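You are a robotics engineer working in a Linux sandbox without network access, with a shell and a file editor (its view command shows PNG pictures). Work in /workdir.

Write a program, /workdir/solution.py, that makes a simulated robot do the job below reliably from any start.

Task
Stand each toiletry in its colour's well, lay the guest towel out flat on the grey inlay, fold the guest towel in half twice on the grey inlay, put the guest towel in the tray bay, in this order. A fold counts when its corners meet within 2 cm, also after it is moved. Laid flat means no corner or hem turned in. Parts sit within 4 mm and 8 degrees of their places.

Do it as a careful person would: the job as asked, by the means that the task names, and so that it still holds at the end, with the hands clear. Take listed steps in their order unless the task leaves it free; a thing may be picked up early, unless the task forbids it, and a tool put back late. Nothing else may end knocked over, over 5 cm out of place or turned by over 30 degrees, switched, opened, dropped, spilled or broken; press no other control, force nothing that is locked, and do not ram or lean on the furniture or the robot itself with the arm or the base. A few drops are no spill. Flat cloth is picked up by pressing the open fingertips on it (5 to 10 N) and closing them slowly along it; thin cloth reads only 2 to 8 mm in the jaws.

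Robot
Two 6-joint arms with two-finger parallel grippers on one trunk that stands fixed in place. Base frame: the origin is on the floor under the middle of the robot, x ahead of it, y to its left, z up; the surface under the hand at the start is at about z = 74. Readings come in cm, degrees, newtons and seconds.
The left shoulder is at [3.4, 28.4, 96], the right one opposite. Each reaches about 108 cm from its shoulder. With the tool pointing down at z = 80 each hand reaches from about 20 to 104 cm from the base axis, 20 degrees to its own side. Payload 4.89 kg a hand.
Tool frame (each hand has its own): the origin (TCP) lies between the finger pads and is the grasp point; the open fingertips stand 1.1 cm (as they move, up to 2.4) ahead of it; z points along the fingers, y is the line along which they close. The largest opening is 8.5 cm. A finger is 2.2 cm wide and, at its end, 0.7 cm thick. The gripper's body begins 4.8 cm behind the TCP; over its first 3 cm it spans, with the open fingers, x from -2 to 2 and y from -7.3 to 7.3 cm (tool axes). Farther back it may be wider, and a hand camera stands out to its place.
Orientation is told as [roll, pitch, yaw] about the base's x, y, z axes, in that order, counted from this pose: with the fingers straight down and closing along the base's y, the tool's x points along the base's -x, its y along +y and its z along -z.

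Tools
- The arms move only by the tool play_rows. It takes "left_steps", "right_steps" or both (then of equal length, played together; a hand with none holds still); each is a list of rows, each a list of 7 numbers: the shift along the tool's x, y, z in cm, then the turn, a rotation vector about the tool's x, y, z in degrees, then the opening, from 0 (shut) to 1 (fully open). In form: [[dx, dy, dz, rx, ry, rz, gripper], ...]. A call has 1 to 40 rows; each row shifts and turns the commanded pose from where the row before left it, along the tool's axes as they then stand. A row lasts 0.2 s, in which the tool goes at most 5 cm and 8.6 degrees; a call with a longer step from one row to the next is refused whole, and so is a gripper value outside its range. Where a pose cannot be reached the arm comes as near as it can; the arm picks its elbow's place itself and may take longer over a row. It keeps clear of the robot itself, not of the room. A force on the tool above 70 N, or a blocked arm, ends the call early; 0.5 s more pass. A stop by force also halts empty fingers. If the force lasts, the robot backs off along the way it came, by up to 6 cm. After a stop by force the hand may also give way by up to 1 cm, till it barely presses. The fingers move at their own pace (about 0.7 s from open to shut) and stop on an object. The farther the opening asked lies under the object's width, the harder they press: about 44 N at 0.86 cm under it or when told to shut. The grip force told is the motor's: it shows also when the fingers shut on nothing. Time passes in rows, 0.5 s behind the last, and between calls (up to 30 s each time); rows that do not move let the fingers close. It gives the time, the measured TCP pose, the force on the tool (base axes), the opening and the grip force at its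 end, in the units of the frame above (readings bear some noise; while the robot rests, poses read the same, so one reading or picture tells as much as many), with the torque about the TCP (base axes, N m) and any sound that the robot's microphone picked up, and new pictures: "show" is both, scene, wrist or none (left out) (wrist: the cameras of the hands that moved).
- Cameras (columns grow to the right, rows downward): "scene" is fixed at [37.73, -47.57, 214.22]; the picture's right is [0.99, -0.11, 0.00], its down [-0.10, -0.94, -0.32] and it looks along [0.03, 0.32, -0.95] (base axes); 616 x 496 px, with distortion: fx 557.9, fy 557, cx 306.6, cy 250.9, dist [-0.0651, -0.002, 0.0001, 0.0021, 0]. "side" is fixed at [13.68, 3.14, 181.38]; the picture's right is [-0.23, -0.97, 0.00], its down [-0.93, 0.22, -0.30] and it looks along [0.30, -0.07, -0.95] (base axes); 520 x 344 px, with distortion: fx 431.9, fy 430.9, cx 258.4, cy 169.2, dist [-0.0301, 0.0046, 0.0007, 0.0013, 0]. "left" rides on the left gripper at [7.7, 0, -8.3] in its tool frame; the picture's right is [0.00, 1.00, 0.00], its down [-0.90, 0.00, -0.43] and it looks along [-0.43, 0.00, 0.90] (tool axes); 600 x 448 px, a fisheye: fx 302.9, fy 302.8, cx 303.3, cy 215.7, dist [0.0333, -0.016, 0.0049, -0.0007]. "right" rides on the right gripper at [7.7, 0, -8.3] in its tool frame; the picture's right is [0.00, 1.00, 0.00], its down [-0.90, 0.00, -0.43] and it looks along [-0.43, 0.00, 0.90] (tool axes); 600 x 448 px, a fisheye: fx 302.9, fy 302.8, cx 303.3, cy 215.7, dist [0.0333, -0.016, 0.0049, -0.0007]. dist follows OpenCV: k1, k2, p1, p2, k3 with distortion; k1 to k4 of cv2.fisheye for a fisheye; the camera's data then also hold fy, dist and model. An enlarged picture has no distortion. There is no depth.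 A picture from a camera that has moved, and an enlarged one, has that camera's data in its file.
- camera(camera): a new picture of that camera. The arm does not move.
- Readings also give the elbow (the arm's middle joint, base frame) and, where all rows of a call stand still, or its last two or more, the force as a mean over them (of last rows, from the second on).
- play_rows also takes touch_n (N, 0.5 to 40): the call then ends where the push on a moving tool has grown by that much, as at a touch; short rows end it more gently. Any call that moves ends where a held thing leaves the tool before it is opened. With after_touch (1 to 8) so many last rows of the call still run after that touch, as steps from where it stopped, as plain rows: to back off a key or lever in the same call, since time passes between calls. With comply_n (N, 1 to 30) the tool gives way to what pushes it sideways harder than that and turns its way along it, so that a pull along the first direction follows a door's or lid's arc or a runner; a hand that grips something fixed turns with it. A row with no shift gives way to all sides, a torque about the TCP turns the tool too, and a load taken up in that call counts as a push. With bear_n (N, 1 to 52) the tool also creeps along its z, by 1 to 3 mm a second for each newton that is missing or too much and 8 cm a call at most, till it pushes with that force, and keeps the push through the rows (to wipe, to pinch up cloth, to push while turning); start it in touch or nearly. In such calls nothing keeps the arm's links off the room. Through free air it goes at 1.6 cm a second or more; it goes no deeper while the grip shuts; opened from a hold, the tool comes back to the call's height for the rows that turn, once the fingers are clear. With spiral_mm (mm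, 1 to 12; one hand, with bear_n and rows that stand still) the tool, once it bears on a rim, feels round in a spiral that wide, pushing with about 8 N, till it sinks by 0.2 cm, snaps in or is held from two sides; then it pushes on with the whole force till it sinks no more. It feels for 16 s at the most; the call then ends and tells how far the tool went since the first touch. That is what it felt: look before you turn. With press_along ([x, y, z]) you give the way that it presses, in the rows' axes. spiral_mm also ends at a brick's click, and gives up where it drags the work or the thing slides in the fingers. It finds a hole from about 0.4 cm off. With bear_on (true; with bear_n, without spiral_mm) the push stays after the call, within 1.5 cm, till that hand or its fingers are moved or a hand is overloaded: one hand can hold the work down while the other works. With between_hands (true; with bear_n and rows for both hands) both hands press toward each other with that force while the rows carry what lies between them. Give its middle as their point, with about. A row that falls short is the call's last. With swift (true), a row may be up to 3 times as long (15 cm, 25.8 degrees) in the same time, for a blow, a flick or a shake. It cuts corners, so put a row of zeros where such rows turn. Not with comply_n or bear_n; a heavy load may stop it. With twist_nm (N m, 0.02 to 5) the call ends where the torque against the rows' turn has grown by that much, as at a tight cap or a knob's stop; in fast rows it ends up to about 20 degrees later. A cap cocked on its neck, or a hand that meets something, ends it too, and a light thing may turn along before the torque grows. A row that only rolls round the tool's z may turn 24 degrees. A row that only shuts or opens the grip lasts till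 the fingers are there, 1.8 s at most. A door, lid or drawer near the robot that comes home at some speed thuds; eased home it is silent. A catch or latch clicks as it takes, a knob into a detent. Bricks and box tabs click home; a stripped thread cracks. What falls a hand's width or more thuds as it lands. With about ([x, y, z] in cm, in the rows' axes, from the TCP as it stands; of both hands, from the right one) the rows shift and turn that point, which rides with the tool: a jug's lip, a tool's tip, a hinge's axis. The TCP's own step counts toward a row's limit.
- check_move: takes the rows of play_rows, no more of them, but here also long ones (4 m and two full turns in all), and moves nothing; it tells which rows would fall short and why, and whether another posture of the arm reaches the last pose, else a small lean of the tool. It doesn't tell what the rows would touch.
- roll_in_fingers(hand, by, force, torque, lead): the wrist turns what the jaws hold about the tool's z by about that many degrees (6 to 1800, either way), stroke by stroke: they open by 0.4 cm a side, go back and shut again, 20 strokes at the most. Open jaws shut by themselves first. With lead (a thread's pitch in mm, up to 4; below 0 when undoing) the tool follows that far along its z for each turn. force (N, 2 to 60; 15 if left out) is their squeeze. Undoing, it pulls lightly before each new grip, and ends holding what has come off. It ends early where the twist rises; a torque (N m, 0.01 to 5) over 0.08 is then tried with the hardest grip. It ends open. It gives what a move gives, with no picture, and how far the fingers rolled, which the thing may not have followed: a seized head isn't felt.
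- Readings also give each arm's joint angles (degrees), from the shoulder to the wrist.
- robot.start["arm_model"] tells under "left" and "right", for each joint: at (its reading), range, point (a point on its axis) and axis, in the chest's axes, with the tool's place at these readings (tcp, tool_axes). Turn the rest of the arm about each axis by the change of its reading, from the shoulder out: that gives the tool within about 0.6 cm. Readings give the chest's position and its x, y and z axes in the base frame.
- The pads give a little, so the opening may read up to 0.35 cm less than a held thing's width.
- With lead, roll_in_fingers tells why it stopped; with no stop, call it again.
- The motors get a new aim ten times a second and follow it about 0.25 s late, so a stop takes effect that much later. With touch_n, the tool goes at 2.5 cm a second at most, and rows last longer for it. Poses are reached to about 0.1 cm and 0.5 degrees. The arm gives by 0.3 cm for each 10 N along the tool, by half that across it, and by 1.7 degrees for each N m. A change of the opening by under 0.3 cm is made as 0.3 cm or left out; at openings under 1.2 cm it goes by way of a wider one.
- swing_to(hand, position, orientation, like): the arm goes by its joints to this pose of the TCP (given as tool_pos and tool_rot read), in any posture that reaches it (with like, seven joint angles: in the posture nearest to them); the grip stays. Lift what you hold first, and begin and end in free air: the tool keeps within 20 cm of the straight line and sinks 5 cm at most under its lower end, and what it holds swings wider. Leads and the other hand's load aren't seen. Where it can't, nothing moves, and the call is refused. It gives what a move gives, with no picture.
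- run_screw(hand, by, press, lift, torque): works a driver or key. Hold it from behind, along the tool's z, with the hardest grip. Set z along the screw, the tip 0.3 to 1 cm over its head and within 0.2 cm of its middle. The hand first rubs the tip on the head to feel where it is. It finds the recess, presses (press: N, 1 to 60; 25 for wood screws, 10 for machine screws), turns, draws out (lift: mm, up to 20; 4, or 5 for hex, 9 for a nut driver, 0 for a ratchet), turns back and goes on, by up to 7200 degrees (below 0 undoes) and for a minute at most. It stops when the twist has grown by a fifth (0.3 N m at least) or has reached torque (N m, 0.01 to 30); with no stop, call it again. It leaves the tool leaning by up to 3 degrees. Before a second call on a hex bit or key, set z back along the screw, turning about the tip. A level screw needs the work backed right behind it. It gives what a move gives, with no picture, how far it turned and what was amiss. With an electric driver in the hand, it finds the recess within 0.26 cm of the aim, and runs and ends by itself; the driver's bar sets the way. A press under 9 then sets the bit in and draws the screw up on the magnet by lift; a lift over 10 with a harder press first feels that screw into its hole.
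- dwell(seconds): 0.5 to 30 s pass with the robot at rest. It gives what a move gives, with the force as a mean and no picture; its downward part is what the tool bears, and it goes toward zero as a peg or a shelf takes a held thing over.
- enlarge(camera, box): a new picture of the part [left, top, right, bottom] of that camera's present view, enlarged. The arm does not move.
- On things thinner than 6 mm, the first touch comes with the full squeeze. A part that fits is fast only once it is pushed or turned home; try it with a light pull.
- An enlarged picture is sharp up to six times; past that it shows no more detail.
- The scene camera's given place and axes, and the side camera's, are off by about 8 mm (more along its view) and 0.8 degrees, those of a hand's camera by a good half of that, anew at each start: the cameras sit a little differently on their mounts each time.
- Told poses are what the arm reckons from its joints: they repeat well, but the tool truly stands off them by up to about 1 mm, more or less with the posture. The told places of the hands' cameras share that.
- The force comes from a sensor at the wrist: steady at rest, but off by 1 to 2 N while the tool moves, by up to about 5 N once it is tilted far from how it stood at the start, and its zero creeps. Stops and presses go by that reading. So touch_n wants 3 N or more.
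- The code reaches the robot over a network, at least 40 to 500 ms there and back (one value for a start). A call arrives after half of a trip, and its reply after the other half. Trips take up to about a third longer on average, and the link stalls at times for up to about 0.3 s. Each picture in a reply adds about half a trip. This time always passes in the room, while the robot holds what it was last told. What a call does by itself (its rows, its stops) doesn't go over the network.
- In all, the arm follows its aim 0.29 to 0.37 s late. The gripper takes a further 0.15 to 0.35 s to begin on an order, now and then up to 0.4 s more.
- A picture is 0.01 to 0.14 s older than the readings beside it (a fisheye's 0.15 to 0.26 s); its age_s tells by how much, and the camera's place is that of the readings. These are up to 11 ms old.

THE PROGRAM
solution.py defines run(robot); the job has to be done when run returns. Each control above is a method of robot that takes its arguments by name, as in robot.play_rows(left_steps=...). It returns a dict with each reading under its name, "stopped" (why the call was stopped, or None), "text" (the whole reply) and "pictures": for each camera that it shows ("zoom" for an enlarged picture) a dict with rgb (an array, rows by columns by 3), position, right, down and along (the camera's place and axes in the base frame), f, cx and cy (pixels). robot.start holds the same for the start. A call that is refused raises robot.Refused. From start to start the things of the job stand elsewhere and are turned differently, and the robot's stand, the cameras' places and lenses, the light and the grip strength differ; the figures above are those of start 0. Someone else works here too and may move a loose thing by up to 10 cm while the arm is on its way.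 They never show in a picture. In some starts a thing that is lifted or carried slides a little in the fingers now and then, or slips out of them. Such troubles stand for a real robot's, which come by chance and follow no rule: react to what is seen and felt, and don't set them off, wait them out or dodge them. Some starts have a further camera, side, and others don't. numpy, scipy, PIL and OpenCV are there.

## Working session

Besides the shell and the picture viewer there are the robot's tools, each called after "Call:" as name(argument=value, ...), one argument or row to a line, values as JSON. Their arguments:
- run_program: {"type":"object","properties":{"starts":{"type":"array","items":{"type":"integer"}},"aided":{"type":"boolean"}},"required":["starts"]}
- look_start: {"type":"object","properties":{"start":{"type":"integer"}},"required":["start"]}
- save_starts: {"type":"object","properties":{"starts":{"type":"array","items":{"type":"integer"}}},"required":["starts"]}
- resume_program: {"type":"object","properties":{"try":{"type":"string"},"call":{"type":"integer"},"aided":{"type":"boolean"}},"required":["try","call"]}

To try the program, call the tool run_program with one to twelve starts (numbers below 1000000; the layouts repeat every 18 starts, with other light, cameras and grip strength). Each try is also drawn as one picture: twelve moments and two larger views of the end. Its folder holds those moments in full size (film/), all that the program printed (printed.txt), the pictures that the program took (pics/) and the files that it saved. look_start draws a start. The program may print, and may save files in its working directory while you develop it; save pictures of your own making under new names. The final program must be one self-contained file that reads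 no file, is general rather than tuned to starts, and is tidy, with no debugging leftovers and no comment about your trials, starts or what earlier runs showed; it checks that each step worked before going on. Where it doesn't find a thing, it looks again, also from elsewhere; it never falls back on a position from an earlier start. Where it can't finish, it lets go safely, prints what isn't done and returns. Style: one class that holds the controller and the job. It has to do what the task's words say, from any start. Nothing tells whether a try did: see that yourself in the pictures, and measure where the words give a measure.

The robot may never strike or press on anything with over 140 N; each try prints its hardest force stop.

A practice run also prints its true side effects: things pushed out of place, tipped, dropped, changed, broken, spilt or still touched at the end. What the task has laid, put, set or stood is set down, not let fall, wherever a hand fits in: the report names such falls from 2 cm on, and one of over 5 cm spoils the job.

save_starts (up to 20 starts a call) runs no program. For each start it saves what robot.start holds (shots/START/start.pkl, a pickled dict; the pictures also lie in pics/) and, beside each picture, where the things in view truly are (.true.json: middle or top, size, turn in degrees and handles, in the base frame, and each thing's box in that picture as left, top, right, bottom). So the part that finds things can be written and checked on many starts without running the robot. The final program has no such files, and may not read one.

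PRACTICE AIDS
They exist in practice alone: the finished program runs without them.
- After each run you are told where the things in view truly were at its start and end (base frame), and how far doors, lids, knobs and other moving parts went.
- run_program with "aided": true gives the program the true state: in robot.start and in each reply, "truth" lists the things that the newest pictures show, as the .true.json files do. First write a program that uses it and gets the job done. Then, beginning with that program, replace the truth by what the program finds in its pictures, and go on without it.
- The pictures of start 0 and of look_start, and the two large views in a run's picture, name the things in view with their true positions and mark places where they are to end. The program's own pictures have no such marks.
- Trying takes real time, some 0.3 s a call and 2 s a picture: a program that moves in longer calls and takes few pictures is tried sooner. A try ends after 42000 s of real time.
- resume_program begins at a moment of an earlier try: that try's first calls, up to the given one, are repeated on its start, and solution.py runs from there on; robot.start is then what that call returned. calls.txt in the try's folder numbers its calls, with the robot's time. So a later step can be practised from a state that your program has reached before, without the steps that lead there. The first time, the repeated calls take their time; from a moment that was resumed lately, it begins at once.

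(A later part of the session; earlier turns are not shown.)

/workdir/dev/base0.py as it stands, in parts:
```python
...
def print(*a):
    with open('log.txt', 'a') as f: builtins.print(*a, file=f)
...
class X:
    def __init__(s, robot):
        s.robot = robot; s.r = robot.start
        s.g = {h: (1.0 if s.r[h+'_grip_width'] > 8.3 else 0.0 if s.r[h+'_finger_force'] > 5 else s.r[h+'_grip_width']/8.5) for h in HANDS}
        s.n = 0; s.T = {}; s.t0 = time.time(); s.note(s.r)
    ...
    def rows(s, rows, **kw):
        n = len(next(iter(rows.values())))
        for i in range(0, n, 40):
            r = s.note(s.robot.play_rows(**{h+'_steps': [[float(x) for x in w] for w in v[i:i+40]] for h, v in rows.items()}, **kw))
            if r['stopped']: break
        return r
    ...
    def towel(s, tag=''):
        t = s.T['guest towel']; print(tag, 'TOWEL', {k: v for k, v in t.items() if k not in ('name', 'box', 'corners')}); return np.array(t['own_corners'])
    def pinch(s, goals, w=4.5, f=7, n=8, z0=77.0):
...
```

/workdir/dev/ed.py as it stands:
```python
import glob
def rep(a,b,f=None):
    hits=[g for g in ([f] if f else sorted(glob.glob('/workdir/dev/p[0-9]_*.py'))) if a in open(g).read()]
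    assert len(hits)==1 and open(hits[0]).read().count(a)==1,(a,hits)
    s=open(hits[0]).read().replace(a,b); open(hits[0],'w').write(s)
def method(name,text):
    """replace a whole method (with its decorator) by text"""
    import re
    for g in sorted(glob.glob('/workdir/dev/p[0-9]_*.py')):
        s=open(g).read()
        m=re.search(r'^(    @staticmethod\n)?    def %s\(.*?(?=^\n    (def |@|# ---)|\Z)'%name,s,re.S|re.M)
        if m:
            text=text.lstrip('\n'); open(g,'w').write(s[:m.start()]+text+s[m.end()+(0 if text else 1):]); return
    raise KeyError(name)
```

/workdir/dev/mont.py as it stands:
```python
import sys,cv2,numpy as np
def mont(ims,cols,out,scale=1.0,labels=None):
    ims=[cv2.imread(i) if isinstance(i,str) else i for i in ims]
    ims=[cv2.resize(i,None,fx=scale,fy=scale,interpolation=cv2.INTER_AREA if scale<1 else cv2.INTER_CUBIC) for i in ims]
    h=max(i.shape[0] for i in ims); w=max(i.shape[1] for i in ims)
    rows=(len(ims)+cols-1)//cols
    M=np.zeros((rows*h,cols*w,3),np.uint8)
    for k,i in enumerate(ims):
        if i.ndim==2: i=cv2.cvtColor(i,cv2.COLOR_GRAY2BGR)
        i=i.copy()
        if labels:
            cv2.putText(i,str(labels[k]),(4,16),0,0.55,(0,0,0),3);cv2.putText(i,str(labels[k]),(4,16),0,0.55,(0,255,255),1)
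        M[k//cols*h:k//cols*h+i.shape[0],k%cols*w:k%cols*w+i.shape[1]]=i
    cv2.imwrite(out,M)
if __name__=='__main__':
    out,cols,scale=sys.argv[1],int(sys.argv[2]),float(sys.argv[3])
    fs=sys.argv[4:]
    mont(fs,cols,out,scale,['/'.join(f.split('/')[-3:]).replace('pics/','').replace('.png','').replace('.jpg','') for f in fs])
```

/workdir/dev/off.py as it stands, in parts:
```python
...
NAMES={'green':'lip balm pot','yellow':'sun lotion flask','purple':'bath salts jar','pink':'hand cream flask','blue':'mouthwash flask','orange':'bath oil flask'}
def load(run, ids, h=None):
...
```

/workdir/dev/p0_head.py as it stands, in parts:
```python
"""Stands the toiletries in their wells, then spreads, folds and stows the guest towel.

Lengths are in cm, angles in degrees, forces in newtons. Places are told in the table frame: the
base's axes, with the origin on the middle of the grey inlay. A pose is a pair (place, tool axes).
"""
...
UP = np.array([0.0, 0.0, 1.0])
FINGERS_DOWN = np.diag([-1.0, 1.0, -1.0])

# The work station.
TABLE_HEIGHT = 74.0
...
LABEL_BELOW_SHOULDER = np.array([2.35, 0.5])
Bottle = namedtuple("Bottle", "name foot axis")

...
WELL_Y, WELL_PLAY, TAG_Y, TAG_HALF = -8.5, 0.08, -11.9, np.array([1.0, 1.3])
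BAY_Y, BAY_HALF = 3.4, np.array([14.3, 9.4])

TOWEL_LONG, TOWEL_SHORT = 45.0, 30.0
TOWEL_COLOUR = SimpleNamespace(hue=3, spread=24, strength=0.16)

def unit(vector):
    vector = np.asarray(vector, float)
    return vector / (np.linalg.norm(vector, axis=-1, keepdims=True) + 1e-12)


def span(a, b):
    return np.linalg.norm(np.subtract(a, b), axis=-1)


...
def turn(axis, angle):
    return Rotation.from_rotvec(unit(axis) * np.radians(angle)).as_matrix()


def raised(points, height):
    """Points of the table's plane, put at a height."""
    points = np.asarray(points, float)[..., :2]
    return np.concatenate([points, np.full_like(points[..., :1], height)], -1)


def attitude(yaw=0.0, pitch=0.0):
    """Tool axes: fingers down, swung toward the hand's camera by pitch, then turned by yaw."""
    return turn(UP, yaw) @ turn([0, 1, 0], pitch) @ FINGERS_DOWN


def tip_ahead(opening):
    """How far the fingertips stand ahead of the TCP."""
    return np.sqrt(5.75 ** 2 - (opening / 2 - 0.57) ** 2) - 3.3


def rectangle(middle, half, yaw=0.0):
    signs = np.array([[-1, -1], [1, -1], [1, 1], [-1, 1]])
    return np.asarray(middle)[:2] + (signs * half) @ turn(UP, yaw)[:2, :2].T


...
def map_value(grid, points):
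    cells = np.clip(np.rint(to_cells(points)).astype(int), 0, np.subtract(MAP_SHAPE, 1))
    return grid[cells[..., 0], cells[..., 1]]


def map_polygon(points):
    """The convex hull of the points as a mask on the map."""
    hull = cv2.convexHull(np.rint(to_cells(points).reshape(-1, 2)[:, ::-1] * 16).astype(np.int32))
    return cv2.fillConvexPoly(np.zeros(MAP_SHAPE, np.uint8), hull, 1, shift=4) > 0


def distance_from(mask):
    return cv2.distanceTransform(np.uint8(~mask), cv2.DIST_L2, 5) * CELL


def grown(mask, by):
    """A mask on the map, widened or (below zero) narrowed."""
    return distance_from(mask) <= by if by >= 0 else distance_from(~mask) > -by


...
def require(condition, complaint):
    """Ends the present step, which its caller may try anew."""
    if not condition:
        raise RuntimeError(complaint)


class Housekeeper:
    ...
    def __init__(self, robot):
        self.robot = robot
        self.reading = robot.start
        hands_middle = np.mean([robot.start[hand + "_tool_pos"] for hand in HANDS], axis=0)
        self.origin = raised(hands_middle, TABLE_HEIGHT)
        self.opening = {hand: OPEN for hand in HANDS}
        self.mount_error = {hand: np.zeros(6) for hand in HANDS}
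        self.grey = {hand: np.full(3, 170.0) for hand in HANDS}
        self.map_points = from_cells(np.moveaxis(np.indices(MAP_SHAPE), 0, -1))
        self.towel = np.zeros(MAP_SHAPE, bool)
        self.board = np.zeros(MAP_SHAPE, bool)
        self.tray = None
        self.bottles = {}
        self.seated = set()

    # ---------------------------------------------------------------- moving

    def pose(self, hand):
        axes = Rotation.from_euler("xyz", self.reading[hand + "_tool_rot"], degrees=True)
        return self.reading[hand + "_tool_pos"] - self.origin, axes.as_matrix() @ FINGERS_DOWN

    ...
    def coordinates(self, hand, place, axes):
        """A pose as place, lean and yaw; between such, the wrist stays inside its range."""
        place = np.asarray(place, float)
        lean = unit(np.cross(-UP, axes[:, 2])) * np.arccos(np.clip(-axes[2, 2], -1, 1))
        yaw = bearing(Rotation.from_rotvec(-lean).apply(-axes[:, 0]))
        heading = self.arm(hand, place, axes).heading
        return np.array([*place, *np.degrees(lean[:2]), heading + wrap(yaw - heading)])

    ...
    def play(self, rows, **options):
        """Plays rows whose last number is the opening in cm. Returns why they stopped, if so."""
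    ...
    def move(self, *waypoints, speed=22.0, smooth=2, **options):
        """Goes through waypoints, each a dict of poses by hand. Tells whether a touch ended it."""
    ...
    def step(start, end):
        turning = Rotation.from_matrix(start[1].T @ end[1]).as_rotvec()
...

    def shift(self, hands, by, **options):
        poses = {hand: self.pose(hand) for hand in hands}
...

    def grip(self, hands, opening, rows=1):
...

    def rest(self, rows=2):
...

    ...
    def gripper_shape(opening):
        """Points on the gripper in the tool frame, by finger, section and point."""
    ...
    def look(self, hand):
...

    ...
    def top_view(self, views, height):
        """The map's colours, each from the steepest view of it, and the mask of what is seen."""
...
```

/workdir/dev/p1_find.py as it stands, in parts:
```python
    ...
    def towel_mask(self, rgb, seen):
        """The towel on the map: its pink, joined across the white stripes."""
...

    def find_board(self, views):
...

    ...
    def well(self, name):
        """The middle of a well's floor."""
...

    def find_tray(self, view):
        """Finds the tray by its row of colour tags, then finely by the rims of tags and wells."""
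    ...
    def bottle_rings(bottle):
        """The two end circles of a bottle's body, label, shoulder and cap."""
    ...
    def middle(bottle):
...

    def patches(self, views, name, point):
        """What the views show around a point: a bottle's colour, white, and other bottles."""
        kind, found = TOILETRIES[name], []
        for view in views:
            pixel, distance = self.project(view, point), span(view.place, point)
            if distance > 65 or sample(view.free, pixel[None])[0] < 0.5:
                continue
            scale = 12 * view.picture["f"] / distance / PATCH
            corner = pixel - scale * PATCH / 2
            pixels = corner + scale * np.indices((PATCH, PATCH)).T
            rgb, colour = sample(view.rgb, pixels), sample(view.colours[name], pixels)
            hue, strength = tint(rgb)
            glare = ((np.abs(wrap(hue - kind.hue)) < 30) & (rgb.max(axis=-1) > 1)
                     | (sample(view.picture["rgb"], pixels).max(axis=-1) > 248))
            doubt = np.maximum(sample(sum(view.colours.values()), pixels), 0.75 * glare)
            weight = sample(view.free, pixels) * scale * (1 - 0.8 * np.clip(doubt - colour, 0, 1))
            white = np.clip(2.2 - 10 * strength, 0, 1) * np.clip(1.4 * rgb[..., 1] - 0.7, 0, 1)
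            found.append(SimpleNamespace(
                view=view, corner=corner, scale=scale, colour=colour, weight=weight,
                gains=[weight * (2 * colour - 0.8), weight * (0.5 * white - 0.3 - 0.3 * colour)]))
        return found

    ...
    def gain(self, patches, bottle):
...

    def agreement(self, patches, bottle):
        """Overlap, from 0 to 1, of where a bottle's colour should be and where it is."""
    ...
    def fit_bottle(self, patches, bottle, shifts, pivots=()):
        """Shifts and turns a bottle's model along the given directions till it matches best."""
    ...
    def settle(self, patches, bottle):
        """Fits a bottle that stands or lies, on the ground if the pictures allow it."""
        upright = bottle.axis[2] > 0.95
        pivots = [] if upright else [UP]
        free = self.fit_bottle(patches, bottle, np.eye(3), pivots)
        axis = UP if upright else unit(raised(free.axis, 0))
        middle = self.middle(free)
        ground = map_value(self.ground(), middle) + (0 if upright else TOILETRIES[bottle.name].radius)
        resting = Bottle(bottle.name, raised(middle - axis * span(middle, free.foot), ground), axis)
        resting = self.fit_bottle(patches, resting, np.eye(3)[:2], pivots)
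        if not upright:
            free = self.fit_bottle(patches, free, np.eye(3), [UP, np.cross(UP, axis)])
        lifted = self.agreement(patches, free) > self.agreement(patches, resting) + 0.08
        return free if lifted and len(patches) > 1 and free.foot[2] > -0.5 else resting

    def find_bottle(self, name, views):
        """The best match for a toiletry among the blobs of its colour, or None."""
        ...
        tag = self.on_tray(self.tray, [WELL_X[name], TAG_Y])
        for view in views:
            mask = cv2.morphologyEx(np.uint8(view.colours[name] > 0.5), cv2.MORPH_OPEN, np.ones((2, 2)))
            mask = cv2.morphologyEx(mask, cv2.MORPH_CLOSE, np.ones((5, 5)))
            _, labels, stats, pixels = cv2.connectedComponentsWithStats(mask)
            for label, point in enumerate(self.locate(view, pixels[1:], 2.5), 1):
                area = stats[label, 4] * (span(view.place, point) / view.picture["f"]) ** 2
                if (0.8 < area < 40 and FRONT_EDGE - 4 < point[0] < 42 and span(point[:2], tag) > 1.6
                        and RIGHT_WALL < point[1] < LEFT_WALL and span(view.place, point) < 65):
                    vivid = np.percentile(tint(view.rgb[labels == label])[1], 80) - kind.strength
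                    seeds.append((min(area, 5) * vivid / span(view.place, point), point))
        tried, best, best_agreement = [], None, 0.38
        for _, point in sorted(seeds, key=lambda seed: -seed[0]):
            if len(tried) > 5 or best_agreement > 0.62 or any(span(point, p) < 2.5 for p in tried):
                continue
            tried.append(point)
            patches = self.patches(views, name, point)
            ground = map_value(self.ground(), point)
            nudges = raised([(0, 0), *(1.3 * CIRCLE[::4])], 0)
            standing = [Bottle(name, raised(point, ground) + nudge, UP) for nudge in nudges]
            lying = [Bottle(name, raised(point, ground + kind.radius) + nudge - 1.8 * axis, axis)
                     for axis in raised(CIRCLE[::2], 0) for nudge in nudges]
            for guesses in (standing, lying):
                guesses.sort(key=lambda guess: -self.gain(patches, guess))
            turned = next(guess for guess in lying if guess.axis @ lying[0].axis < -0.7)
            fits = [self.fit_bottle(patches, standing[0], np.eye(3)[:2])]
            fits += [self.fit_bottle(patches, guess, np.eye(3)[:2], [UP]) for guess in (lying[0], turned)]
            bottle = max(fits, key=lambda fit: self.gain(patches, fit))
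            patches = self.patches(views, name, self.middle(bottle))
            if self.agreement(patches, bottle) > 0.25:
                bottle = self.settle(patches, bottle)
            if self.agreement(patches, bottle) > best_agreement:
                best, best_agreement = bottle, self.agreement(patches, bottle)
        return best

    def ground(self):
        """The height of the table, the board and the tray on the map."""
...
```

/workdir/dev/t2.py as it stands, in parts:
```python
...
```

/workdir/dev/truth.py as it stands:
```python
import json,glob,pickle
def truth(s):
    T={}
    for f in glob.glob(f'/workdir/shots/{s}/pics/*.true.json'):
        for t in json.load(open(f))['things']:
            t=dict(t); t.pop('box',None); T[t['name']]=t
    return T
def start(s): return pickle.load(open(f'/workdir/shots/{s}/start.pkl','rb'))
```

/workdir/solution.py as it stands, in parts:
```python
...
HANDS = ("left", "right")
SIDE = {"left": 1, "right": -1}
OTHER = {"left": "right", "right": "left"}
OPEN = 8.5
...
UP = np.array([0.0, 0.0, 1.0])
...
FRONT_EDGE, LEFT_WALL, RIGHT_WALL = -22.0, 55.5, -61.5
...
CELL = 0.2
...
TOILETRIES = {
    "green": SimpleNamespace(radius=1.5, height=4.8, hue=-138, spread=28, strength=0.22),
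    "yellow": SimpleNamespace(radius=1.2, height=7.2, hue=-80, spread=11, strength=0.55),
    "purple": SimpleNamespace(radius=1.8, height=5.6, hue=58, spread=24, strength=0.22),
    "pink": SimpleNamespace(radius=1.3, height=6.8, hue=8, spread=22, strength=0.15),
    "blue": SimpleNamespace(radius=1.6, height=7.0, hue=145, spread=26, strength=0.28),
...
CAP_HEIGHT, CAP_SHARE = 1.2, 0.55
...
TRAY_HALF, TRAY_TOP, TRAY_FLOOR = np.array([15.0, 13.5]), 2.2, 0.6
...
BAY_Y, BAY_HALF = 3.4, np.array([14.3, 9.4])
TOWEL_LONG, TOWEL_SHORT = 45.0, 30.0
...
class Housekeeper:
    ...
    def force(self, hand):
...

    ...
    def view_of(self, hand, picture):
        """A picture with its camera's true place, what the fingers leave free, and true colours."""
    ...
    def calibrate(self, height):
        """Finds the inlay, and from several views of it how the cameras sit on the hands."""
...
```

```bash
cd /workdir/dev && python3 - <<'EOF'
from ed import *
rep("""        lifted = self.agreement(patches, free) > self.agreement(patches, resting) + 0.08
        return free if lifted and len(patches) > 1 and free.foot[2] > -0.5 else resting
""","""        propped = (len(patches) > 1 and self.middle(free)[2] > self.middle(resting)[2] + 0.25
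                   and self.agreement(patches, free) > self.agreement(patches, resting) + 0.08)
        return free if propped else resting

    def search_pose(self, patches, name, point):
        \"\"\"The best match among the ways that a bottle can stand or lie near a point.\"\"\"
        point = raised(point, map_value(self.ground(), point))
        spots = point + raised([(0, 0), *(1.3 * CIRCLE[::4])], 0)
        standing = [Bottle(name, spot, UP) for spot in spots]
        lying = [Bottle(name, spot + TOILETRIES[name].radius * UP - 1.8 * axis, axis)
                 for axis in raised(CIRCLE[::2], 0) for spot in spots]
        for guesses in (standing, lying):
            guesses.sort(key=lambda guess: -self.gain(patches, guess))
        turned = next(guess for guess in lying if guess.axis @ lying[0].axis < -0.7)
        fits = [self.fit_bottle(patches, guess, np.eye(3)[:2], pivots)
                for guess, pivots in ((standing[0], []), (lying[0], [UP]), (turned, [UP]))]
        return max(fits, key=lambda fit: self.gain(patches, fit))
""")
s=open('p1_find.py').read()
a=s.index("            patches = self.patches(views, name, point)\n            ground ="); b=s.index("            if self.agreement(patches, bottle) > 0.25:")
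s=s[:a]+"""            steep = [view for view in views if unit(view.place - point)[2] > 0.55]
            for _ in range(2):
                patches = self.patches(steep, name, point)
                bottle = self.search_pose(patches, name, point)
                point = bottle.foot + 2 * bottle.axis
"""+s[b:]
s=s.replace("and span(view.place, point) < 65):","and unit(view.place - point)[2] > 0.55):").replace("if distance > 65 or sample","if sample")
open('p1_find.py','w').write(s)
rep("""        self.seated = set()
""","""        self.seated = set()
        self.held = dict.fromkeys(HANDS)
        self.setbacks = dict.fromkeys(TOILETRIES, 0)
""")
EOF
cat > p2_bottles.py <<'EOF'

    # ---------------------------------------------------------------- planning grasps

    def obstacles(self, but=None):
        """The height of all that is in the way, but for one bottle that is to be handled."""
        heap = np.minimum(distance_from(~self.towel), HEAP_HEIGHT)
        if but is not None:
            away = span(self.map_points, self.middle(but)[:2])
            heap = np.minimum(heap, 0.7 * np.maximum(away - 5, 0))
        heights = np.maximum(self.ground(), np.float32(heap))
        for bottle in self.bottles.values():
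            if but is None or bottle.name != but.name:
                for rings in self.bottle_rings(bottle):
                    heights = np.maximum(heights, np.float32(map_polygon(rings) * rings[..., 2].max()))
        return heights

    @staticmethod
    def widened(heights):
        """The obstacles with ever wider margins around them, by margin."""
        return {cells * CELL: cv2.dilate(heights, cv2.getStructuringElement(
            cv2.MORPH_ELLIPSE, (2 * cells + 1,) * 2)) for cells in (0, 1, 2, 4, 6)}

    def strain(self, hand, place, axes):
        """How awkward a pose is for the arm: without end if out of reach or too near a wall."""
        arm = self.arm(hand, place, axes)
        wall = min(LEFT_WALL - arm.housings[:, 1].max(), arm.housings[:, 1].min() - RIGHT_WALL)
        if (not 24 < arm.stretch < 80 or abs(arm.bend) > 55 or abs(arm.roll) > 160 or wall < 7.2
                or arm.housings[:, 2].min() < 13 or (SIDE[hand] * arm.housings[:, 1]).min() < -18):
            return np.inf
        lean = np.degrees(np.arccos(np.clip(-axes[2, 2], -1, 1)))
        return ((arm.roll / 150) ** 2 + (lean / 50) ** 2 + (arm.bend / 60) ** 2
                + 0.15 * max(10 - wall, 0) + 0.1 * max(arm.stretch - 74, 0))

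    def best_pose(self, hand, held, goal, margins, slack):
        """The cheapest pose that brings a bottle, held so in the tool frame, to a goal."""
        shape = self.gripper_shape(2 * TOILETRIES[goal.name].radius + slack)
        points = np.vstack([shape.reshape(-1, 3), CAMERA_BOX])
        headroom = np.interp(points[:, 2], [-8, -2.5, -1.5], [1.2, 0.7, 0.15])
        if goal.axis[2] > 0.95:
            closings = [unit(np.cross(goal.axis, way)) for way in raised(CIRCLE, 0)]
        else:
            level = unit(np.cross(goal.axis, UP))
            closings = [turn(goal.axis, roll) @ level for roll in (0, 180, 12, -12, 168, -168)]
        grasp = np.array([np.cross([0, 1, 0], held.axis), [0, 1, 0], held.axis])
        best = (np.inf, None)
        for closing in closings:
            axes = np.column_stack([np.cross(closing, goal.axis), closing, goal.axis]) @ grasp
            place = goal.foot - axes @ held.foot
            cost = self.strain(hand, place, axes) + 3 * abs(closing[2])
            if cost < best[0]:
                body = place + points @ axes.T
                room = [margin for margin, heights in margins.items()
                        if (body[:, 2] - headroom > map_value(heights, body)).all()]
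                cost += 0.8 / (max(room) + 0.15) if room else np.inf
                if cost < best[0]:
                    best = (cost, (place, axes))
        return best

    @staticmethod
    def hold(bottle, tilt, higher=0.0):
        """A bottle in the tool frame, when the fingers meet its axis at this tilt."""
        kind = TOILETRIES[bottle.name]
        shoulder = kind.height - CAP_HEIGHT
        axis = turn([0, 1, 0], -tilt) @ -UP
        pads = (tip_ahead(2 * kind.radius) - 1.1) * UP
        pad_depth = 0.3 + higher + 1.1 * np.abs(axis).sum()
        if bottle.axis[2] > 0.95:
            level = max(shoulder - 0.9 + higher, TRAY_TOP - TRAY_FLOOR + pad_depth)
            return Bottle(bottle.name, pads - level * axis, axis)
        below = unit(UP - axis * axis[2]) * max(pad_depth - kind.radius, 0)
        return Bottle(bottle.name, pads + below - (shoulder / 2 + 0.3) * axis, axis)

    def plan_transfer(self, hand, bottle, goal, tilts):
        """The cheapest way to take a bottle and put it at a goal with one grasp, or None."""
        margins = self.widened(self.obstacles(but=bottle))
        best = None
        for (slack, higher), tilt in product(((1.8, 0.0), (1.0, 0.0), (1.0, 0.5)), tilts):
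            held = self.hold(bottle, tilt, higher)
            cost, take = self.best_pose(hand, held, bottle, margins, slack)
            cost += 2 / slack + 2 * higher
            if cost < (best.cost if best else np.inf):
                more, put = self.best_pose(hand, held, goal, margins, RELEASE_SLACK)
                if cost + more < (best.cost if best else np.inf):
                    best = SimpleNamespace(cost=cost + more, hand=hand, bottle=bottle, goal=goal,
                                           held=held, take=take, put=put, slack=slack)
        return best

    def relay_spots(self, bottle):
        """Free places on the inlay that both hands reach, the best first."""
        room = distance_from(self.obstacles(but=bottle) > 0.3)
        spots = np.mgrid[-10:10:2.0, -18:14:2.0].reshape(2, -1).T
        merit = np.minimum(map_value(room, spots), 9) - 0.12 * span(spots, [-4, -14])
        chosen = []
        for spot in spots[np.argsort(-merit)]:
            if map_value(room, spot) > 4 and all(span(spot, other) > 7 for other in chosen):
                chosen.append(spot)
        return [raised(spot, 0) for spot in chosen[:3]]

    def plan_for(self, bottle):
        """A bottle's next move: into its well, else upright on the inlay, else lying handier."""
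        name, upright = bottle.name, bottle.axis[2] > 0.95
        hands = HANDS if bottle.foot[1] > -8 else HANDS[::-1]
        spots, choices = self.relay_spots(bottle), []
        if bottle.axis[2] > 0.995 and bottle.foot[1] < 16:
            choices.append(("right", Bottle(name, self.well(name), UP), range(-35, 1, 5)))
        tilts = range(-45, 46, 15) if upright else np.r_[-65:-24:5, 25:66:5]
        choices += [(hand, Bottle(name, spot, UP), tilts) for spot, hand in product(spots, hands)]
        if not upright:
            for spot, hand in product(spots, hands):
                axis = unit([-1, 0.6 * SIDE[hand], 0])
                lying = Bottle(name, spot + TOILETRIES[name].radius * UP - 3 * axis, axis)
                choices.append((hand, lying, np.r_[-130:-49:10, 50:131:10]))
        plans = (self.plan_transfer(hand, bottle, goal, tilts) for hand, goal, tilts in choices)
        return next(filter(None, plans), None)

    # ---------------------------------------------------------------- the toiletries

    def travel(self, goals):
        """Takes hands to poses by way of a height that clears everything."""
        heights = cv2.dilate(self.obstacles(), np.ones((21, 21)))
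        lifted, arrived = {}, {}
        for hand, goal in goals.items():
            points = [self.gripper_shape(self.opening[hand]), CAMERA_BOX]
            points += [self.bottle_rings(self.held[hand])] if self.held[hand] else []
            points = np.vstack([part.reshape(-1, 3) for part in points])
            start, level = self.pose(hand), 0.0
            ends = [self.coordinates(hand, *pose) for pose in (start, goal)]
            for place, axes in map(self.pose_at, np.linspace(*ends, 30)):
                body = raised(place, 0) + points @ axes.T
                level = max(level, (map_value(heights, body) + 1.5 - body[:, 2]).max())
            lifted[hand] = (raised(start[0], max(start[0][2], level)), start[1])
            arrived[hand] = (raised(goal[0], max(goal[0][2], level)), goal[1])
        self.move(lifted, lifted, arrived, arrived, goals)
        for hand, goal in goals.items():
            miss = self.step(self.pose(hand), goal)
            require(span(miss[:3], 0) < 0.6 and span(miss[3:], 0) < 3, f"the {hand} arm fell short")

    def look_from(self, **stations):
        """Views of the hands named, each from its station (x, y, z, yaw, pitch)."""
        self.travel({hand: (np.array(station[:3], float), attitude(*station[3:]))
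                     for hand, station in stations.items()})
        return [self.look(hand) for hand in stations]

    def stands_in_well(self, name, views):
        bottle = Bottle(name, self.well(name), UP)
        patches = self.patches(views, name, self.middle(bottle))
        fit = self.fit_bottle(patches, bottle, np.eye(3)[:2])
        return span(fit.foot, bottle.foot) < 0.45 and self.agreement(patches, fit) > 0.3

    def survey(self):
        """Finds tray, towel, board and toiletries, looking farther afield for what is missing."""
        views = self.look_from(left=(-11, 16, 25, -90, 26), right=(3, -26, 30, 0, 15))
        views += self.look_from(left=(11, 16, 25, -90, 26), right=OVER_WELLS)
        if not self.find_tray(views[-1]):
            views += self.look_from(right=(-1, -38, 30, 90, 15))
            require(self.find_tray(views[-1]), "the tray is not in sight")
        self.towel = self.towel_mask(*self.top_view(views, 2))
        self.find_board(views)
        self.seated = {name for name in TOILETRIES if self.stands_in_well(name, views[1::2])}
        self.bottles = {name: Bottle(name, self.well(name), UP) for name in self.seated}
        for x, y, z, yaw in ((None,) * 4, (-10, 14, 24, 0), (14, 14, 24, 0), (-10, 32, 22, 0),
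                             (14, 32, 22, 0), (26, 20, 30, -90)):
            if x is not None:
                views += self.look_from(left=(x, y, z, yaw, 15), right=(x, -y - 4, z, -yaw, 15))
            for name in TOILETRIES.keys() - self.bottles.keys():
                bottle = self.find_bottle(name, views)
                if bottle:
                    self.bottles[name] = bottle
            if len(self.bottles) == len(TOILETRIES):
                break
        return views

    def stand_aside(self, hand):
        if SIDE[hand] * self.arm(hand, *self.pose(hand)).housings[0, 1] < 30:
            self.travel({hand: (np.array([-4, 33 * SIDE[hand], 26.0]), attitude())})

    def take(self, plan, views):
        """Looks at the bottle once more from just above it, and grips it."""
        hand, bottle, (place, axes) = plan.hand, plan.bottle, plan.take
        width = 2 * TOILETRIES[bottle.name].radius
        self.opening[hand] = OPEN
        rise = unit(UP - axes[:, 1] * axes[2, 1])
        top = self.bottle_rings(bottle)[..., 2].max()
        self.travel({hand: (place + rise * (top + 4.0 - place[2]), axes)})
        close = self.patches([self.look(hand)], bottle.name, self.middle(bottle))
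        pivots = [] if bottle.axis[2] > 0.95 else [UP]
        seen = self.fit_bottle(close, bottle, np.eye(3)[:2], pivots)
        require(self.agreement(close, seen) > 0.3 and seen.axis @ bottle.axis > 0.97
                and span(self.middle(seen), self.middle(bottle)) < 0.8,
                f"the {bottle.name} toiletry is not where it was")
        axes = Rotation.from_rotvec(np.cross(bottle.axis, seen.axis)).as_matrix() @ axes
        place = seen.foot - axes @ plan.held.foot
        self.opening[hand] = width + plan.slack
        self.move({hand: (place + rise * (top + 3.2 - place[2]), axes)}, speed=3)
        touched = self.move({hand: (place, axes)}, speed=2.5, smooth=1, touch_n=7)
        require(not touched or span(self.pose(hand)[0], place) < 0.4, "the fingers met something")
        self.grip([hand], width - SQUEEZE, rows=3)
        self.rest()
        require(-0.45 < self.width(hand) - width < 0.3 and self.reading[hand + "_finger_force"] > 8,
                f"the {bottle.name} toiletry is not in the fingers")
        place, axes = self.pose(hand)
        self.held[hand] = Bottle(bottle.name, (seen.foot - place) @ axes * [1, 0, 1],
                                 unit(seen.axis @ axes * [1, 0, 1]))
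        del self.bottles[bottle.name]

    def carried(self, hand):
        held, (place, axes) = self.held[hand], self.pose(hand)
        return Bottle(held.name, place + axes @ held.foot, axes @ held.axis)

    def has_slid(self, hand):
        """Looks at the held bottle, and takes note if it sits otherwise than thought."""
        bottle, (place, axes) = self.carried(hand), self.pose(hand)
        require(self.reading[hand + "_finger_force"] > 5, f"the {bottle.name} toiletry is lost")
        patches = self.patches([self.look(hand)], bottle.name, bottle.foot + bottle.axis)
        seen = self.fit_bottle(patches, bottle, axes.T[::2], [axes[:, 1]])
        require(self.agreement(patches, seen) > 0.25, f"the {bottle.name} toiletry is not in sight")
        slid = self.agreement(patches, seen) > self.agreement(patches, bottle) + 0.12
        if slid:
            self.held[hand] = Bottle(bottle.name, (seen.foot - place) @ axes, seen.axis @ axes)
        return slid

    def aim(self, hand, goal, axes, above):
        """The pose near these axes that brings the held bottle this far above a goal."""
        held = self.held[hand]
        error = np.cross(axes @ held.axis, goal.axis)
        axes = turn(error, np.degrees(np.arctan2(span(error, 0), axes @ held.axis @ goal.axis))) @ axes
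        return {hand: (goal.foot + above * UP - axes @ held.foot, axes)}

    def put(self, plan):
        """Carries the held bottle to its goal and sets it down by touch."""
        hand, goal, axes = plan.hand, plan.goal, plan.put[1]
        into_well = span(goal.foot, self.well(goal.name)) < 1
        depth = TRAY_TOP - TRAY_FLOOR if into_well else 0
        for _ in range(3):
            self.travel(self.aim(hand, goal, axes, depth + 2.0))
            if not self.has_slid(hand):
                break
        self.move(self.aim(hand, goal, axes, depth + 0.5), speed=2.5, smooth=1, touch_n=5)
        touched = self.move(self.aim(hand, goal, axes, depth + 0.3), self.aim(hand, goal, axes, -0.8),
                            speed=0.8, smooth=1, touch_n=4)
        if into_well and self.carried(hand).foot[2] > TRAY_FLOOR + 0.7:
            self.play({hand: [[0] * 6 + [self.opening[hand]]] * 5}, bear_n=8, spiral_mm=8,
                      press_along=list(-self.pose(hand)[1][2]))
            require(self.carried(hand).foot[2] < TRAY_FLOOR + 0.7,
                    f"the {goal.name} toiletry does not enter its well")
        require(touched, f"the {goal.name} toiletry did not touch down")
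        self.let_go(hand)

    def let_go(self, hand):
        bottle, axes = self.carried(hand), self.pose(hand)[1]
        self.grip([hand], 2 * TOILETRIES[bottle.name].radius + RELEASE_SLACK, rows=3)
        self.held[hand] = None
        top = self.bottle_rings(bottle)[..., 2].max()
        rise = unit(UP - axes[:, 1] * axes[2, 1])
        self.shift([hand], rise * (top + 4.5 - self.pose(hand)[0][2]), speed=8, smooth=3)
        self.bottles[bottle.name] = bottle

    def lay_aside(self, hand):
        """Sets a held bottle down on a free place of the inlay."""
        if self.reading[hand + "_finger_force"] < 5:
            self.held[hand] = None
            return
        bottle, axes = self.carried(hand), self.pose(hand)[1]
        spot = [*self.relay_spots(bottle), np.zeros(3)][0]
        drop = bottle.foot[2] - self.bottle_rings(bottle)[..., 2].min()
        goal = Bottle(bottle.name, spot + drop * UP, bottle.axis)
        self.travel(self.aim(hand, goal, axes, 3))
        self.move(self.aim(hand, goal, axes, -2), speed=1.2, smooth=1, touch_n=4)
        self.let_go(hand)

    def attempt(self, step, *arguments):
        """Runs a step. Tells whether it went through, and says why if not."""
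        try:
            step(*arguments)
        except (RuntimeError, self.robot.Refused) as trouble:
            print(f"{step.__name__}: {trouble}")
            return False
        return True

    def free_hands(self):
        for hand in HANDS * 3:
            if self.held[hand]:
                self.attempt(self.lay_aside, hand)

    def advance_a_toiletry(self):
        """Surveys the table and brings one toiletry, move by move, into its well."""
        views = self.survey()
        waiting = [name for name in reversed(TOILETRIES) if name in self.bottles.keys() - self.seated]
        plans = (self.plan_for(self.bottles[name]) for name in
                 sorted(waiting, key=lambda name: self.setbacks[name] // 2))
        plan = next(filter(None, plans), None)
        require(plan or len(self.seated) == len(TOILETRIES), "no toiletry can be reached")
        for _ in range(3):
            if plan is None:
                break
            name = plan.bottle.name
            self.setbacks[name] += 1
            self.stand_aside(OTHER[plan.hand])
            self.take(plan, views)
            self.put(plan)
            self.setbacks[name] -= 1
            if span(plan.goal.foot, self.well(name)) < 1:
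                self.seated.add(name)
                break
            plan = self.plan_for(plan.goal)

    def stand_toiletries(self):
        for _ in range(24):
            all_put = len(self.seated) == len(TOILETRIES)
            done = self.attempt(self.advance_a_toiletry)
            self.free_hands()
            if all_put and done and len(self.seated) == len(TOILETRIES):
                return True
        return False
EOF
python3 - <<'EOF'
import sys; sys.path.insert(0,'/workdir/dev')
from ed import *
rep("FINGERS_DOWN = np.diag([-1.0, 1.0, -1.0])\n","FINGERS_DOWN = np.diag([-1.0, 1.0, -1.0])\nCAMERA_BOX = np.array(list(product((6.0, 7.5, 9.0, 10.2), (-2.2, -0.7, 0.7, 2.2), (-7.6, -9.6, -11.6))))\n")
rep("Bottle = namedtuple","SQUEEZE, RELEASE_SLACK = 0.6, 1.2\nBottle = namedtuple")
rep("BAY_Y, BAY_HALF = 3.4, np.array([14.3, 9.4])\n","BAY_Y, BAY_HALF = 3.4, np.array([14.3, 9.4])\nOVER_WELLS = (-1, -48, 20, 90, 24)\n")
rep("TOWEL_LONG, TOWEL_SHORT = 45.0, 30.0\n","TOWEL_LONG, TOWEL_SHORT, HEAP_HEIGHT = 45.0, 30.0, 7.0\n")
EOF
cat > t4.py <<'EOF'
from off import *
from truth import truth
h,vs=load('/workdir/runs/010_start1',[9])
for s in range(18):
    T=truth(s); h.origin=np.array(T['grey inlay']['top']); h.tray=np.array([-1,-40.5,0]); B=T['work board']; bc=B['centre']-h.origin
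    h.board=map_polygon(rectangle(bc,np.array([5.5,15]),B['yaw'])); h.towel=grown(map_polygon(T['guest towel']['own_corners']-h.origin),3); h.bottles={}
    for n,k in TOILETRIES.items():
        t=T[NAMES[n]]; c=t['centre']-h.origin; a=UP
        if c[2]<2: a=turn(UP,t['yaw'])[:,1]; a=a*np.sign(a@(c-bc))
        h.bottles[n]=Bottle(n,c-a*k.height/2,a)
    out=[]; todo=list(reversed(TOILETRIES)); t0=time.process_time()
    while todo:
        for n in todo:
            p=h.plan_for(h.bottles[n])
            if p: break
        else: out.append('STUCK %s'%todo); break
        out.append('%s:%s%s%.1f/%d'%(n[:2],p.hand[0],'|' if p.goal.axis[2]>.9 else '-',p.cost,round(np.degrees(np.arctan2(p.held.axis[0],-p.held.axis[2])))))
        if span(p.goal.foot,h.well(n))<1: todo.remove(n); out[-1]+='y%d'%round(h.coordinates('right',*p.put)[5])
        h.bottles[n]=p.goal
        if len(out)>24: break
    print(s,*out,'%.0fs'%(time.process_time()-t0))
EOF
python3 t4.py; python3 t2.py | cut -c1-8,45-
```

```text
0 or:l|2.3/0 or:r|2.8/-20y-60 bl:l|2.3/0 bl:r|3.0/-20y-30 pi:l-3.0/100 pi:r|4.4/55 pi:r|3.2/-20y-30 pu:l|2.3/0 pu:r|2.8/-15y-30 ye:l-3.3/100 ye:r|4.4/55 ye:r|2.8/-15y-15 gr:l|2.3/0 gr:r|2.9/-5y-45 6s
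1 or:l|2.5/-15 or:r|2.8/-20y-60 bl:l|4.6/-45 bl:r|3.0/-20y-30 pi:l|4.5/-45 pi:r|3.2/-20y-30 pu:l|2.6/-15 pu:r|2.8/-15y-30 ye:l|2.5/-15 ye:r|2.8/-15y-15 gr:l|4.5/-40 gr:r|2.9/-5y-45 4s
2 or:l|2.3/0 or:r|2.8/-20y-60 bl:l|2.4/0 bl:r|3.0/-20y-30 pi:l|2.3/0 pi:r|3.2/-20y-30 pu:l-3.1/100 pu:r|4.4/55 pu:r|2.8/-15y-30 ye:l|2.3/0 ye:r|2.8/-15y-15 gr:l|2.4/0 gr:r|2.9/-5y-45 4s
3 or:l|4.5/-45 or:r|3.1/-20y-60 bl:l|4.6/-45 bl:r|3.4/-30y-30 pi:l|2.4/0 pi:r|3.6/-30y-30 pu:l-3.0/90 pu:r|4.4/55 pu:r|3.2/-25y-30 ye:l|2.3/0 ye:r|3.0/-25y-45 gr:l|2.3/0 gr:r|3.1/-15y-45 4s
4 or:l|2.4/0 or:r|2.8/-20y-60 bl:l|4.6/-45 bl:r|3.0/-20y-30 pi:l|2.3/0 pi:r|3.2/-20y-30 pu:l|2.3/0 pu:r|2.8/-15y-30 ye:l-3.2/100 ye:r|4.4/55 ye:r|2.8/-15y-15 gr:l|4.8/-40 gr:r|2.9/-5y-45 4s
5 or:l-2.4/100 or:r|4.3/55 or:r|2.7/-15y-60 bl:l|2.3/0 bl:r|2.8/-15y-30 pi:l-5.7/110 pi:r|4.3/55 pi:r|2.7/-15y-30 pu:l|2.6/15 pu:r|2.5/-15y-30 ye:l|4.3/-45 ye:r|2.5/-15y-15 gr:l|2.6/15 gr:r|2.4/-5y-30 6s
6 or:l|2.5/-15 or:r|3.1/-20y-60 bl:l|2.3/0 bl:r|3.4/-30y-30 pi:l|2.3/0 pi:r|3.6/-30y-30 pu:l|2.3/0 pu:r|3.2/-25y-30 ye:l|2.3/0 ye:r|3.0/-25y-45 gr:l|2.3/0 gr:r|3.1/-15y-45 4s
7 or:l|2.3/0 or:r|2.8/-20y-60 bl:l|2.5/-15 bl:r|3.0/-20y-30 pi:l-2.3/90 pi:r|4.4/55 pi:r|3.2/-20y-30 pu:l|2.3/0 pu:r|2.8/-15y-30 ye:l|2.3/0 ye:r|2.8/-15y-15 gr:l-3.0/100 gr:r|4.4/55 gr:r|2.9/-5y-45 5s
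8 or:l|2.3/0 or:r|2.8/-20y-60 bl:r|4.1/50 bl:r|3.0/-20y-30 pi:l|2.3/0 pi:r|3.2/-20y-30 pu:l|2.6/-15 pu:r|2.8/-15y-30 ye:l|2.6/15 ye:r|2.8/-15y-15 gr:l|2.5/-15 gr:r|2.9/-5y-45 4s
9 or:l|2.5/-15 or:r|2.8/-20y-60 bl:l|2.4/0 bl:r|3.0/-20y-30 pi:l|2.5/-15 pi:r|3.2/-20y-30 pu:l|4.6/-45 pu:r|2.8/-15y-30 ye:l|2.3/0 ye:r|2.8/-15y-15 gr:l|2.3/0 gr:r|2.9/-5y-45 4s
10 or:l|2.3/0 or:r|2.8/-20y-60 bl:l|2.4/0 bl:r|3.0/-20y-30 pi:l-5.8/110 pi:r|4.4/55 pi:r|3.2/-20y-30 pu:l|2.5/-15 pu:r|2.8/-15y-30 ye:l|2.5/-15 ye:r|2.8/-15y-15 gr:l|2.3/0 gr:r|2.9/-5y-45 5s
11 or:l|4.5/-45 or:r|2.7/-15y-60 bl:l|2.6/15 bl:r|2.8/-15y-30 pi:l|6.2/-45 pi:r|2.7/-15y-30 pu:l|2.5/15 pu:r|2.5/-15y-30 ye:l|2.5/15 ye:r|2.5/-15y-15 gr:l|4.4/-40 gr:r|2.4/-5y-30 4s
12 or:l|2.3/0 or:r|2.7/-20y-60 bl:l|2.3/0 bl:r|2.9/-15y-30 pi:l|4.5/-45 pi:r|2.8/-15y-30 pu:l|2.6/-15 pu:r|2.7/-15y-30 gr:l|2.7/-15 gr:r|2.4/-10y-45 STUCK ['yellow'] 8s
13 or:l-7.4/110 or:r|4.3/55 or:r|2.7/-15y-60 bl:l|2.3/0 bl:r|2.8/-15y-30 pi:l|2.8/15 pi:r|2.7/-15y-30 pu:l|2.6/15 pu:r|2.5/-15y-30 ye:l|2.3/0 ye:r|2.5/-15y-15 gr:l|4.4/-40 gr:r|2.4/-5y-30 5s
14 or:l|2.5/0 or:r|2.8/-20y-60 bl:l|4.5/-45 bl:r|3.0/-20y-30 pi:l|2.5/-15 pi:r|3.2/-20y-30 pu:l|2.5/-15 pu:r|2.8/-15y-30 ye:l|2.3/0 ye:r|2.8/-15y-15 gr:l|2.3/0 gr:r|2.9/-5y-45 4s
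15 or:l|2.9/-15 or:r|2.7/-20y-60 pi:l|2.3/0 pi:r|2.6/-15y-60 pu:l-6.9/110 pu:r|4.3/55 pu:r|2.7/-15y-30 ye:l|2.8/-15 ye:r|2.7/-15y-15 gr:l|2.6/-15 gr:r|2.4/-10y-30 STUCK ['blue'] 20s
16 or:l|2.6/-15 or:r|2.8/-20y-60 bl:l|2.3/0 bl:r|3.0/-20y-30 pi:l|2.3/0 pi:r|3.2/-20y-30 pu:l|2.6/-15 pu:r|2.8/-15y-30 ye:l|2.5/-15 ye:r|2.8/-15y-15 gr:l-3.2/100 gr:r|4.4/55 gr:r|2.9/-5y-45 4s
17 or:l|2.3/0 or:r|2.8/-20y-60 bl:l|4.5/-45 bl:r|3.0/-20y-30 pi:l|2.3/0 pi:r|3.2/-20y-30 pu:l-3.2/110 pu:r|4.4/55 pu:r|2.8/-15y-30 ye:l|2.3/0 ye:r|2.8/-15y-15 gr:l|4.5/-40 gr:r|2.9/-5y-45 5s
_start1 09] gr- 0.73 [ 0 -1  0] ye| 0.77 [-1  0  0] pu| 0.76 [-1 -1  0] pi- 0.81 [0 1 0] bl- 0.72 [-1  0  0] or| 0.68 [-1  0  0] 5.2s 328
_start3 01] gr| 0.70 [1 1 0] ye| 0.66 [1 2 0] pu- 0.78 [1 2 0] pi| 0.73 [2 2 0] bl- 0.73 [1 1 0] or- 0.42 [0 0 0] 5.4s 327
_start4  gr- 0.78 [-1 -1  0] ye- 0.90 [0 1 0] pu| 0.44 [0 0 0] pi| 0.76 [0 0 0] bl- 0.71 [0 0 0] or| 0.63 [ 0 -1  0] 5.7s 339
_start5 1 ] gr| 0.74 [ 0 -3  0] ye- 0.72 [-1 -1  0] pu| 0.75 [-1 -1  0] pi- 0.85 [-1 -1  0] bl| 0.70 [-1 -1  0] or- 0.80 [-1 -2  0] 4.5s 332
_start6  gr| 0.62 [-1  1  0] ye| 0.67 [-1  0  0] pu| 0.75 [-1  1  0] pi| 0.72 [-1  0  0] bl| 0.65 [-1  1  0] or| 0.76 [0 1 0] 5.0s 333
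_start8 17] gr| 0.69 [0 1 0] ye| 0.78 [-1  0  0] pu| 0.77 [0 1 0] pi| 0.48 [0 1 0] bl- 0.70 [-1  0  0] or| 0.67 [0 0 0] 5.4s 321
_start9 03] gr| 0.70 [2 0 0] ye| 0.63 [3 0 0] pu- 0.74 [1 0 0] pi| 0.72 [ 2 -1  0] bl| 0.63 [2 0 0] or| 0.66 [ 3 -1  0] 4.3s 332
start10 14] gr| 0.60 [0 0 0] ye| 0.70 [ 0 -1  0] pu| 0.70 [0 0 0] pi- 0.88 [-1  1  0] bl| 0.63 [0 0 0] or| 0.46 [0 1 0] 7.3s 331
start11 06] gr- 0.75 [ 2 -1  0] ye| 0.69 [ 1 -1  0] pu| 0.73 [ 1 -1  0] pi- 0.85 [1 0 0] bl| 0.64 [ 1 -1  0] or- 0.65 [ 1 -1  0] 5.4s 327
start13 02] gr- 0.74 [ 0 -2  0] ye| 0.67 [ 2 -2  0] pu| 0.67 [-1 -3  0] pi| 0.65 [ 0 -3  0] bl| 0.50 [ 0 -2  0] or- 0.80 [ 1 -3  0] 5.3s 328
start15  gr| 0.75 [1 0 0] ye| 0.82 [ 1 -1  0] pu- 0.82 [0 0 0] pi| 0.69 [1 0 0] bl- 0.67 [ 1 -1  0] or| 0.78 [1 0 0] 5.1s 334
start17 2 ] gr- 0.74 [0 0 0] ye| 0.53 [1 1 0] pu- 0.82 [2 1 0] pi| 0.72 [ 1 -2  0] bl- 0.71 [1 0 0] or| 0.68 [1 1 0] 4.6s 336
```

```bash
cd /workdir/dev && python3 - <<'EOF'
from ed import *
rep("""            for spot, hand in product(spots, hands):
                axis = unit([-1, 0.6 * SIDE[hand], 0])
""","""            for spot, hand, heading in product(spots, hands, (150, -100, 100)):
                axis = turn(UP, heading * SIDE[hand])[:, 0]
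""")
EOF
python3 t4.py | grep -E "^(12|15|13) "
cat > w_dev.py <<'EOF'


import pickle, time, traceback, builtins
np.set_printoptions(precision=2, suppress=True, linewidth=250)
def print(*a):
    with open('log.txt', 'a') as f: builtins.print(*a, file=f)
NAMES={'green':'lip balm pot','yellow':'sun lotion flask','purple':'bath salts jar','pink':'hand cream flask','blue':'mouthwash flask','orange':'bath oil flask'}
class Dev(Housekeeper):
    n = 0; T = {}; calls = 0; t0 = time.time(); fails = 0
    def where(self):
        return '>'.join(f.name for f in traceback.extract_stack()[:-2] if hasattr(Housekeeper, f.name) and f.name not in ('attempt', 'move', 'play') and f.lineno < Dev.where.__code__.co_firstlineno)[-46:]
    def look(self, hand):
        r = self.robot.camera(camera=hand); p = r['pictures'][hand]; self.calls += 1
        for t in r.get('truth') or []: self.T[t['name']] = t
        self.n += 1
        pickle.dump(dict(hand=hand, pic={k: x for k, x in p.items() if k != 'rgb'}, png=cv2.imencode('.png', p['rgb'])[1], reading={k: x for k, x in self.reading.items() if k != 'pictures'}, origin=self.origin, mount=self.mount_error, grey=self.grey, truth=r.get('truth'), arm=self.robot.start['arm_model'], where=self.where(),
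                         state=dict(tray=self.tray, seated=self.seated)), open('v%03d.pkl' % self.n, 'wb'))
        tw = [t for t in r.get('truth') or [] if t['name'] == 'guest towel']
        print('  #%d V%d' % (self.calls, self.n), hand, self.where(), *([np.round(np.array(tw[0]['own_corners']) - self.origin, 1).tolist(), [x for k, x in tw[0].items() if 'open' in k]] if tw and 'toiletr' not in self.where() and 'calib' not in self.where() and len(self.seated) == 6 else []))
        return self.view_of(hand, p)
    def play(self, rows, **o):
        s = super().play(rows, **o); self.calls += (len(next(iter(rows.values()))) + 39) // 40
        print('  #%d t%.0f' % (self.calls, self.reading['t']), self.where(), *['%s %s F%s w%.2f/%.0f' % (h[0], self.coordinates(h, *self.pose(h)), self.force(h), self.width(h), self.reading[h + '_finger_force']) for h in rows], (s or '')[:150], *[l for l in self.reading['text'].splitlines() if 'sound' in l or 'spiral' in l or 'felt' in l or 'heard' in l])
        return s
    def err(self, b):
        t = self.T.get(NAMES[b.name])
        return '' if not t else 'err %s tilt %s/%.0f' % (b.foot + b.axis * TOILETRIES[b.name].height / 2 + self.origin - t['centre'], t.get('tilt'), np.degrees(np.arccos(min(b.axis[2], 1))))
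    def survey(self):
        v = super().survey()
        print('SURVEY tray', self.tray, sorted(self.seated), *['%s %s' % (n, self.err(b)) for n, b in self.bottles.items() if n not in self.seated], 'real %.0f' % (time.time() - self.t0))
        return v
    def take(self, plan, *a):
        print('TAKE', plan.hand, plan.bottle, '->', plan.goal.foot, plan.goal.axis, 'cost %.1f' % plan.cost, plan.slack)
        super().take(plan, *a); print('TOOK', self.err(self.carried(plan.hand)))
    def fit_bottle(self, patches, b, *a):
        self.last = patches, b, super().fit_bottle(patches, b, *a); return self.last[2]
    def has_slid(self, hand):
        s = super().has_slid(hand); P, b, f = self.last
        print('SLID' if s else 'HELD', b.name, '%.2f' % self.agreement(P, b), self.err(b), '| fit %.2f' % self.agreement(P, f), self.err(f), 'dfoot', f.foot - b.foot); return s
    def let_go(self, hand):
        b = self.carried(hand); print('LETGO', b.name, b.foot, 'well', b.foot - self.well(b.name)); super().let_go(hand)
    def attempt(self, step, *a):
        ok = super().attempt(step, *a)
        if not ok: self.fails += 1; print('FAILED', step.__name__)
        return ok
EOF
cat > w_b.py <<'EOF'
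def run(robot):
    h = Dev(robot); h.calibrate(30); ok = h.stand_toiletries()
    h.look_from(left=(0,25,30,0,25), right=(0,-30,30,0,25))
    builtins.print(ok, 'fails', h.fails, 'real %.0f' % (time.time() - h.t0))
EOF
cat > mk.sh <<'EOF'
#!/bin/bash
cd /workdir; cat dev/p[0-9]_*.py dev/w_dev.py dev/w_$1.py > solution.py; python3 -c "import solution"; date
EOF
chmod +x mk.sh; ./mk.sh b
```

```text
12 or:l|2.3/0 or:r|2.7/-20y-60 bl:l|2.3/0 bl:r|2.9/-15y-30 pi:l|4.5/-45 pi:r|2.8/-15y-30 pu:l|2.6/-15 pu:r|2.7/-15y-30 ye:l-5.2/-100 ye:r|4.7/60 ye:r|2.7/-15y-15 gr:l|2.7/-15 gr:r|2.4/-10y-30 6s
13 or:l-7.4/110 or:r|4.3/55 or:r|2.7/-15y-60 bl:l|2.3/0 bl:r|2.8/-15y-30 pi:l|2.8/15 pi:r|2.7/-15y-30 pu:l|2.6/15 pu:r|2.5/-15y-30 ye:l|2.3/0 ye:r|2.5/-15y-15 gr:l|4.4/-40 gr:r|2.4/-5y-30 5s
15 or:l|2.9/-15 or:r|2.7/-20y-60 bl:l-2.5/-90 bl:r|4.7/60 bl:r|2.9/-15y-30 pi:l|2.3/0 pi:r|2.8/-15y-30 pu:l-6.9/110 pu:r|4.3/55 pu:r|2.7/-15y-30 ye:l|2.8/-15 ye:r|2.7/-15y-15 gr:l|2.6/-15 gr:r|2.4/-10y-30 6s
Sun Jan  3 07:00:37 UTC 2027
```

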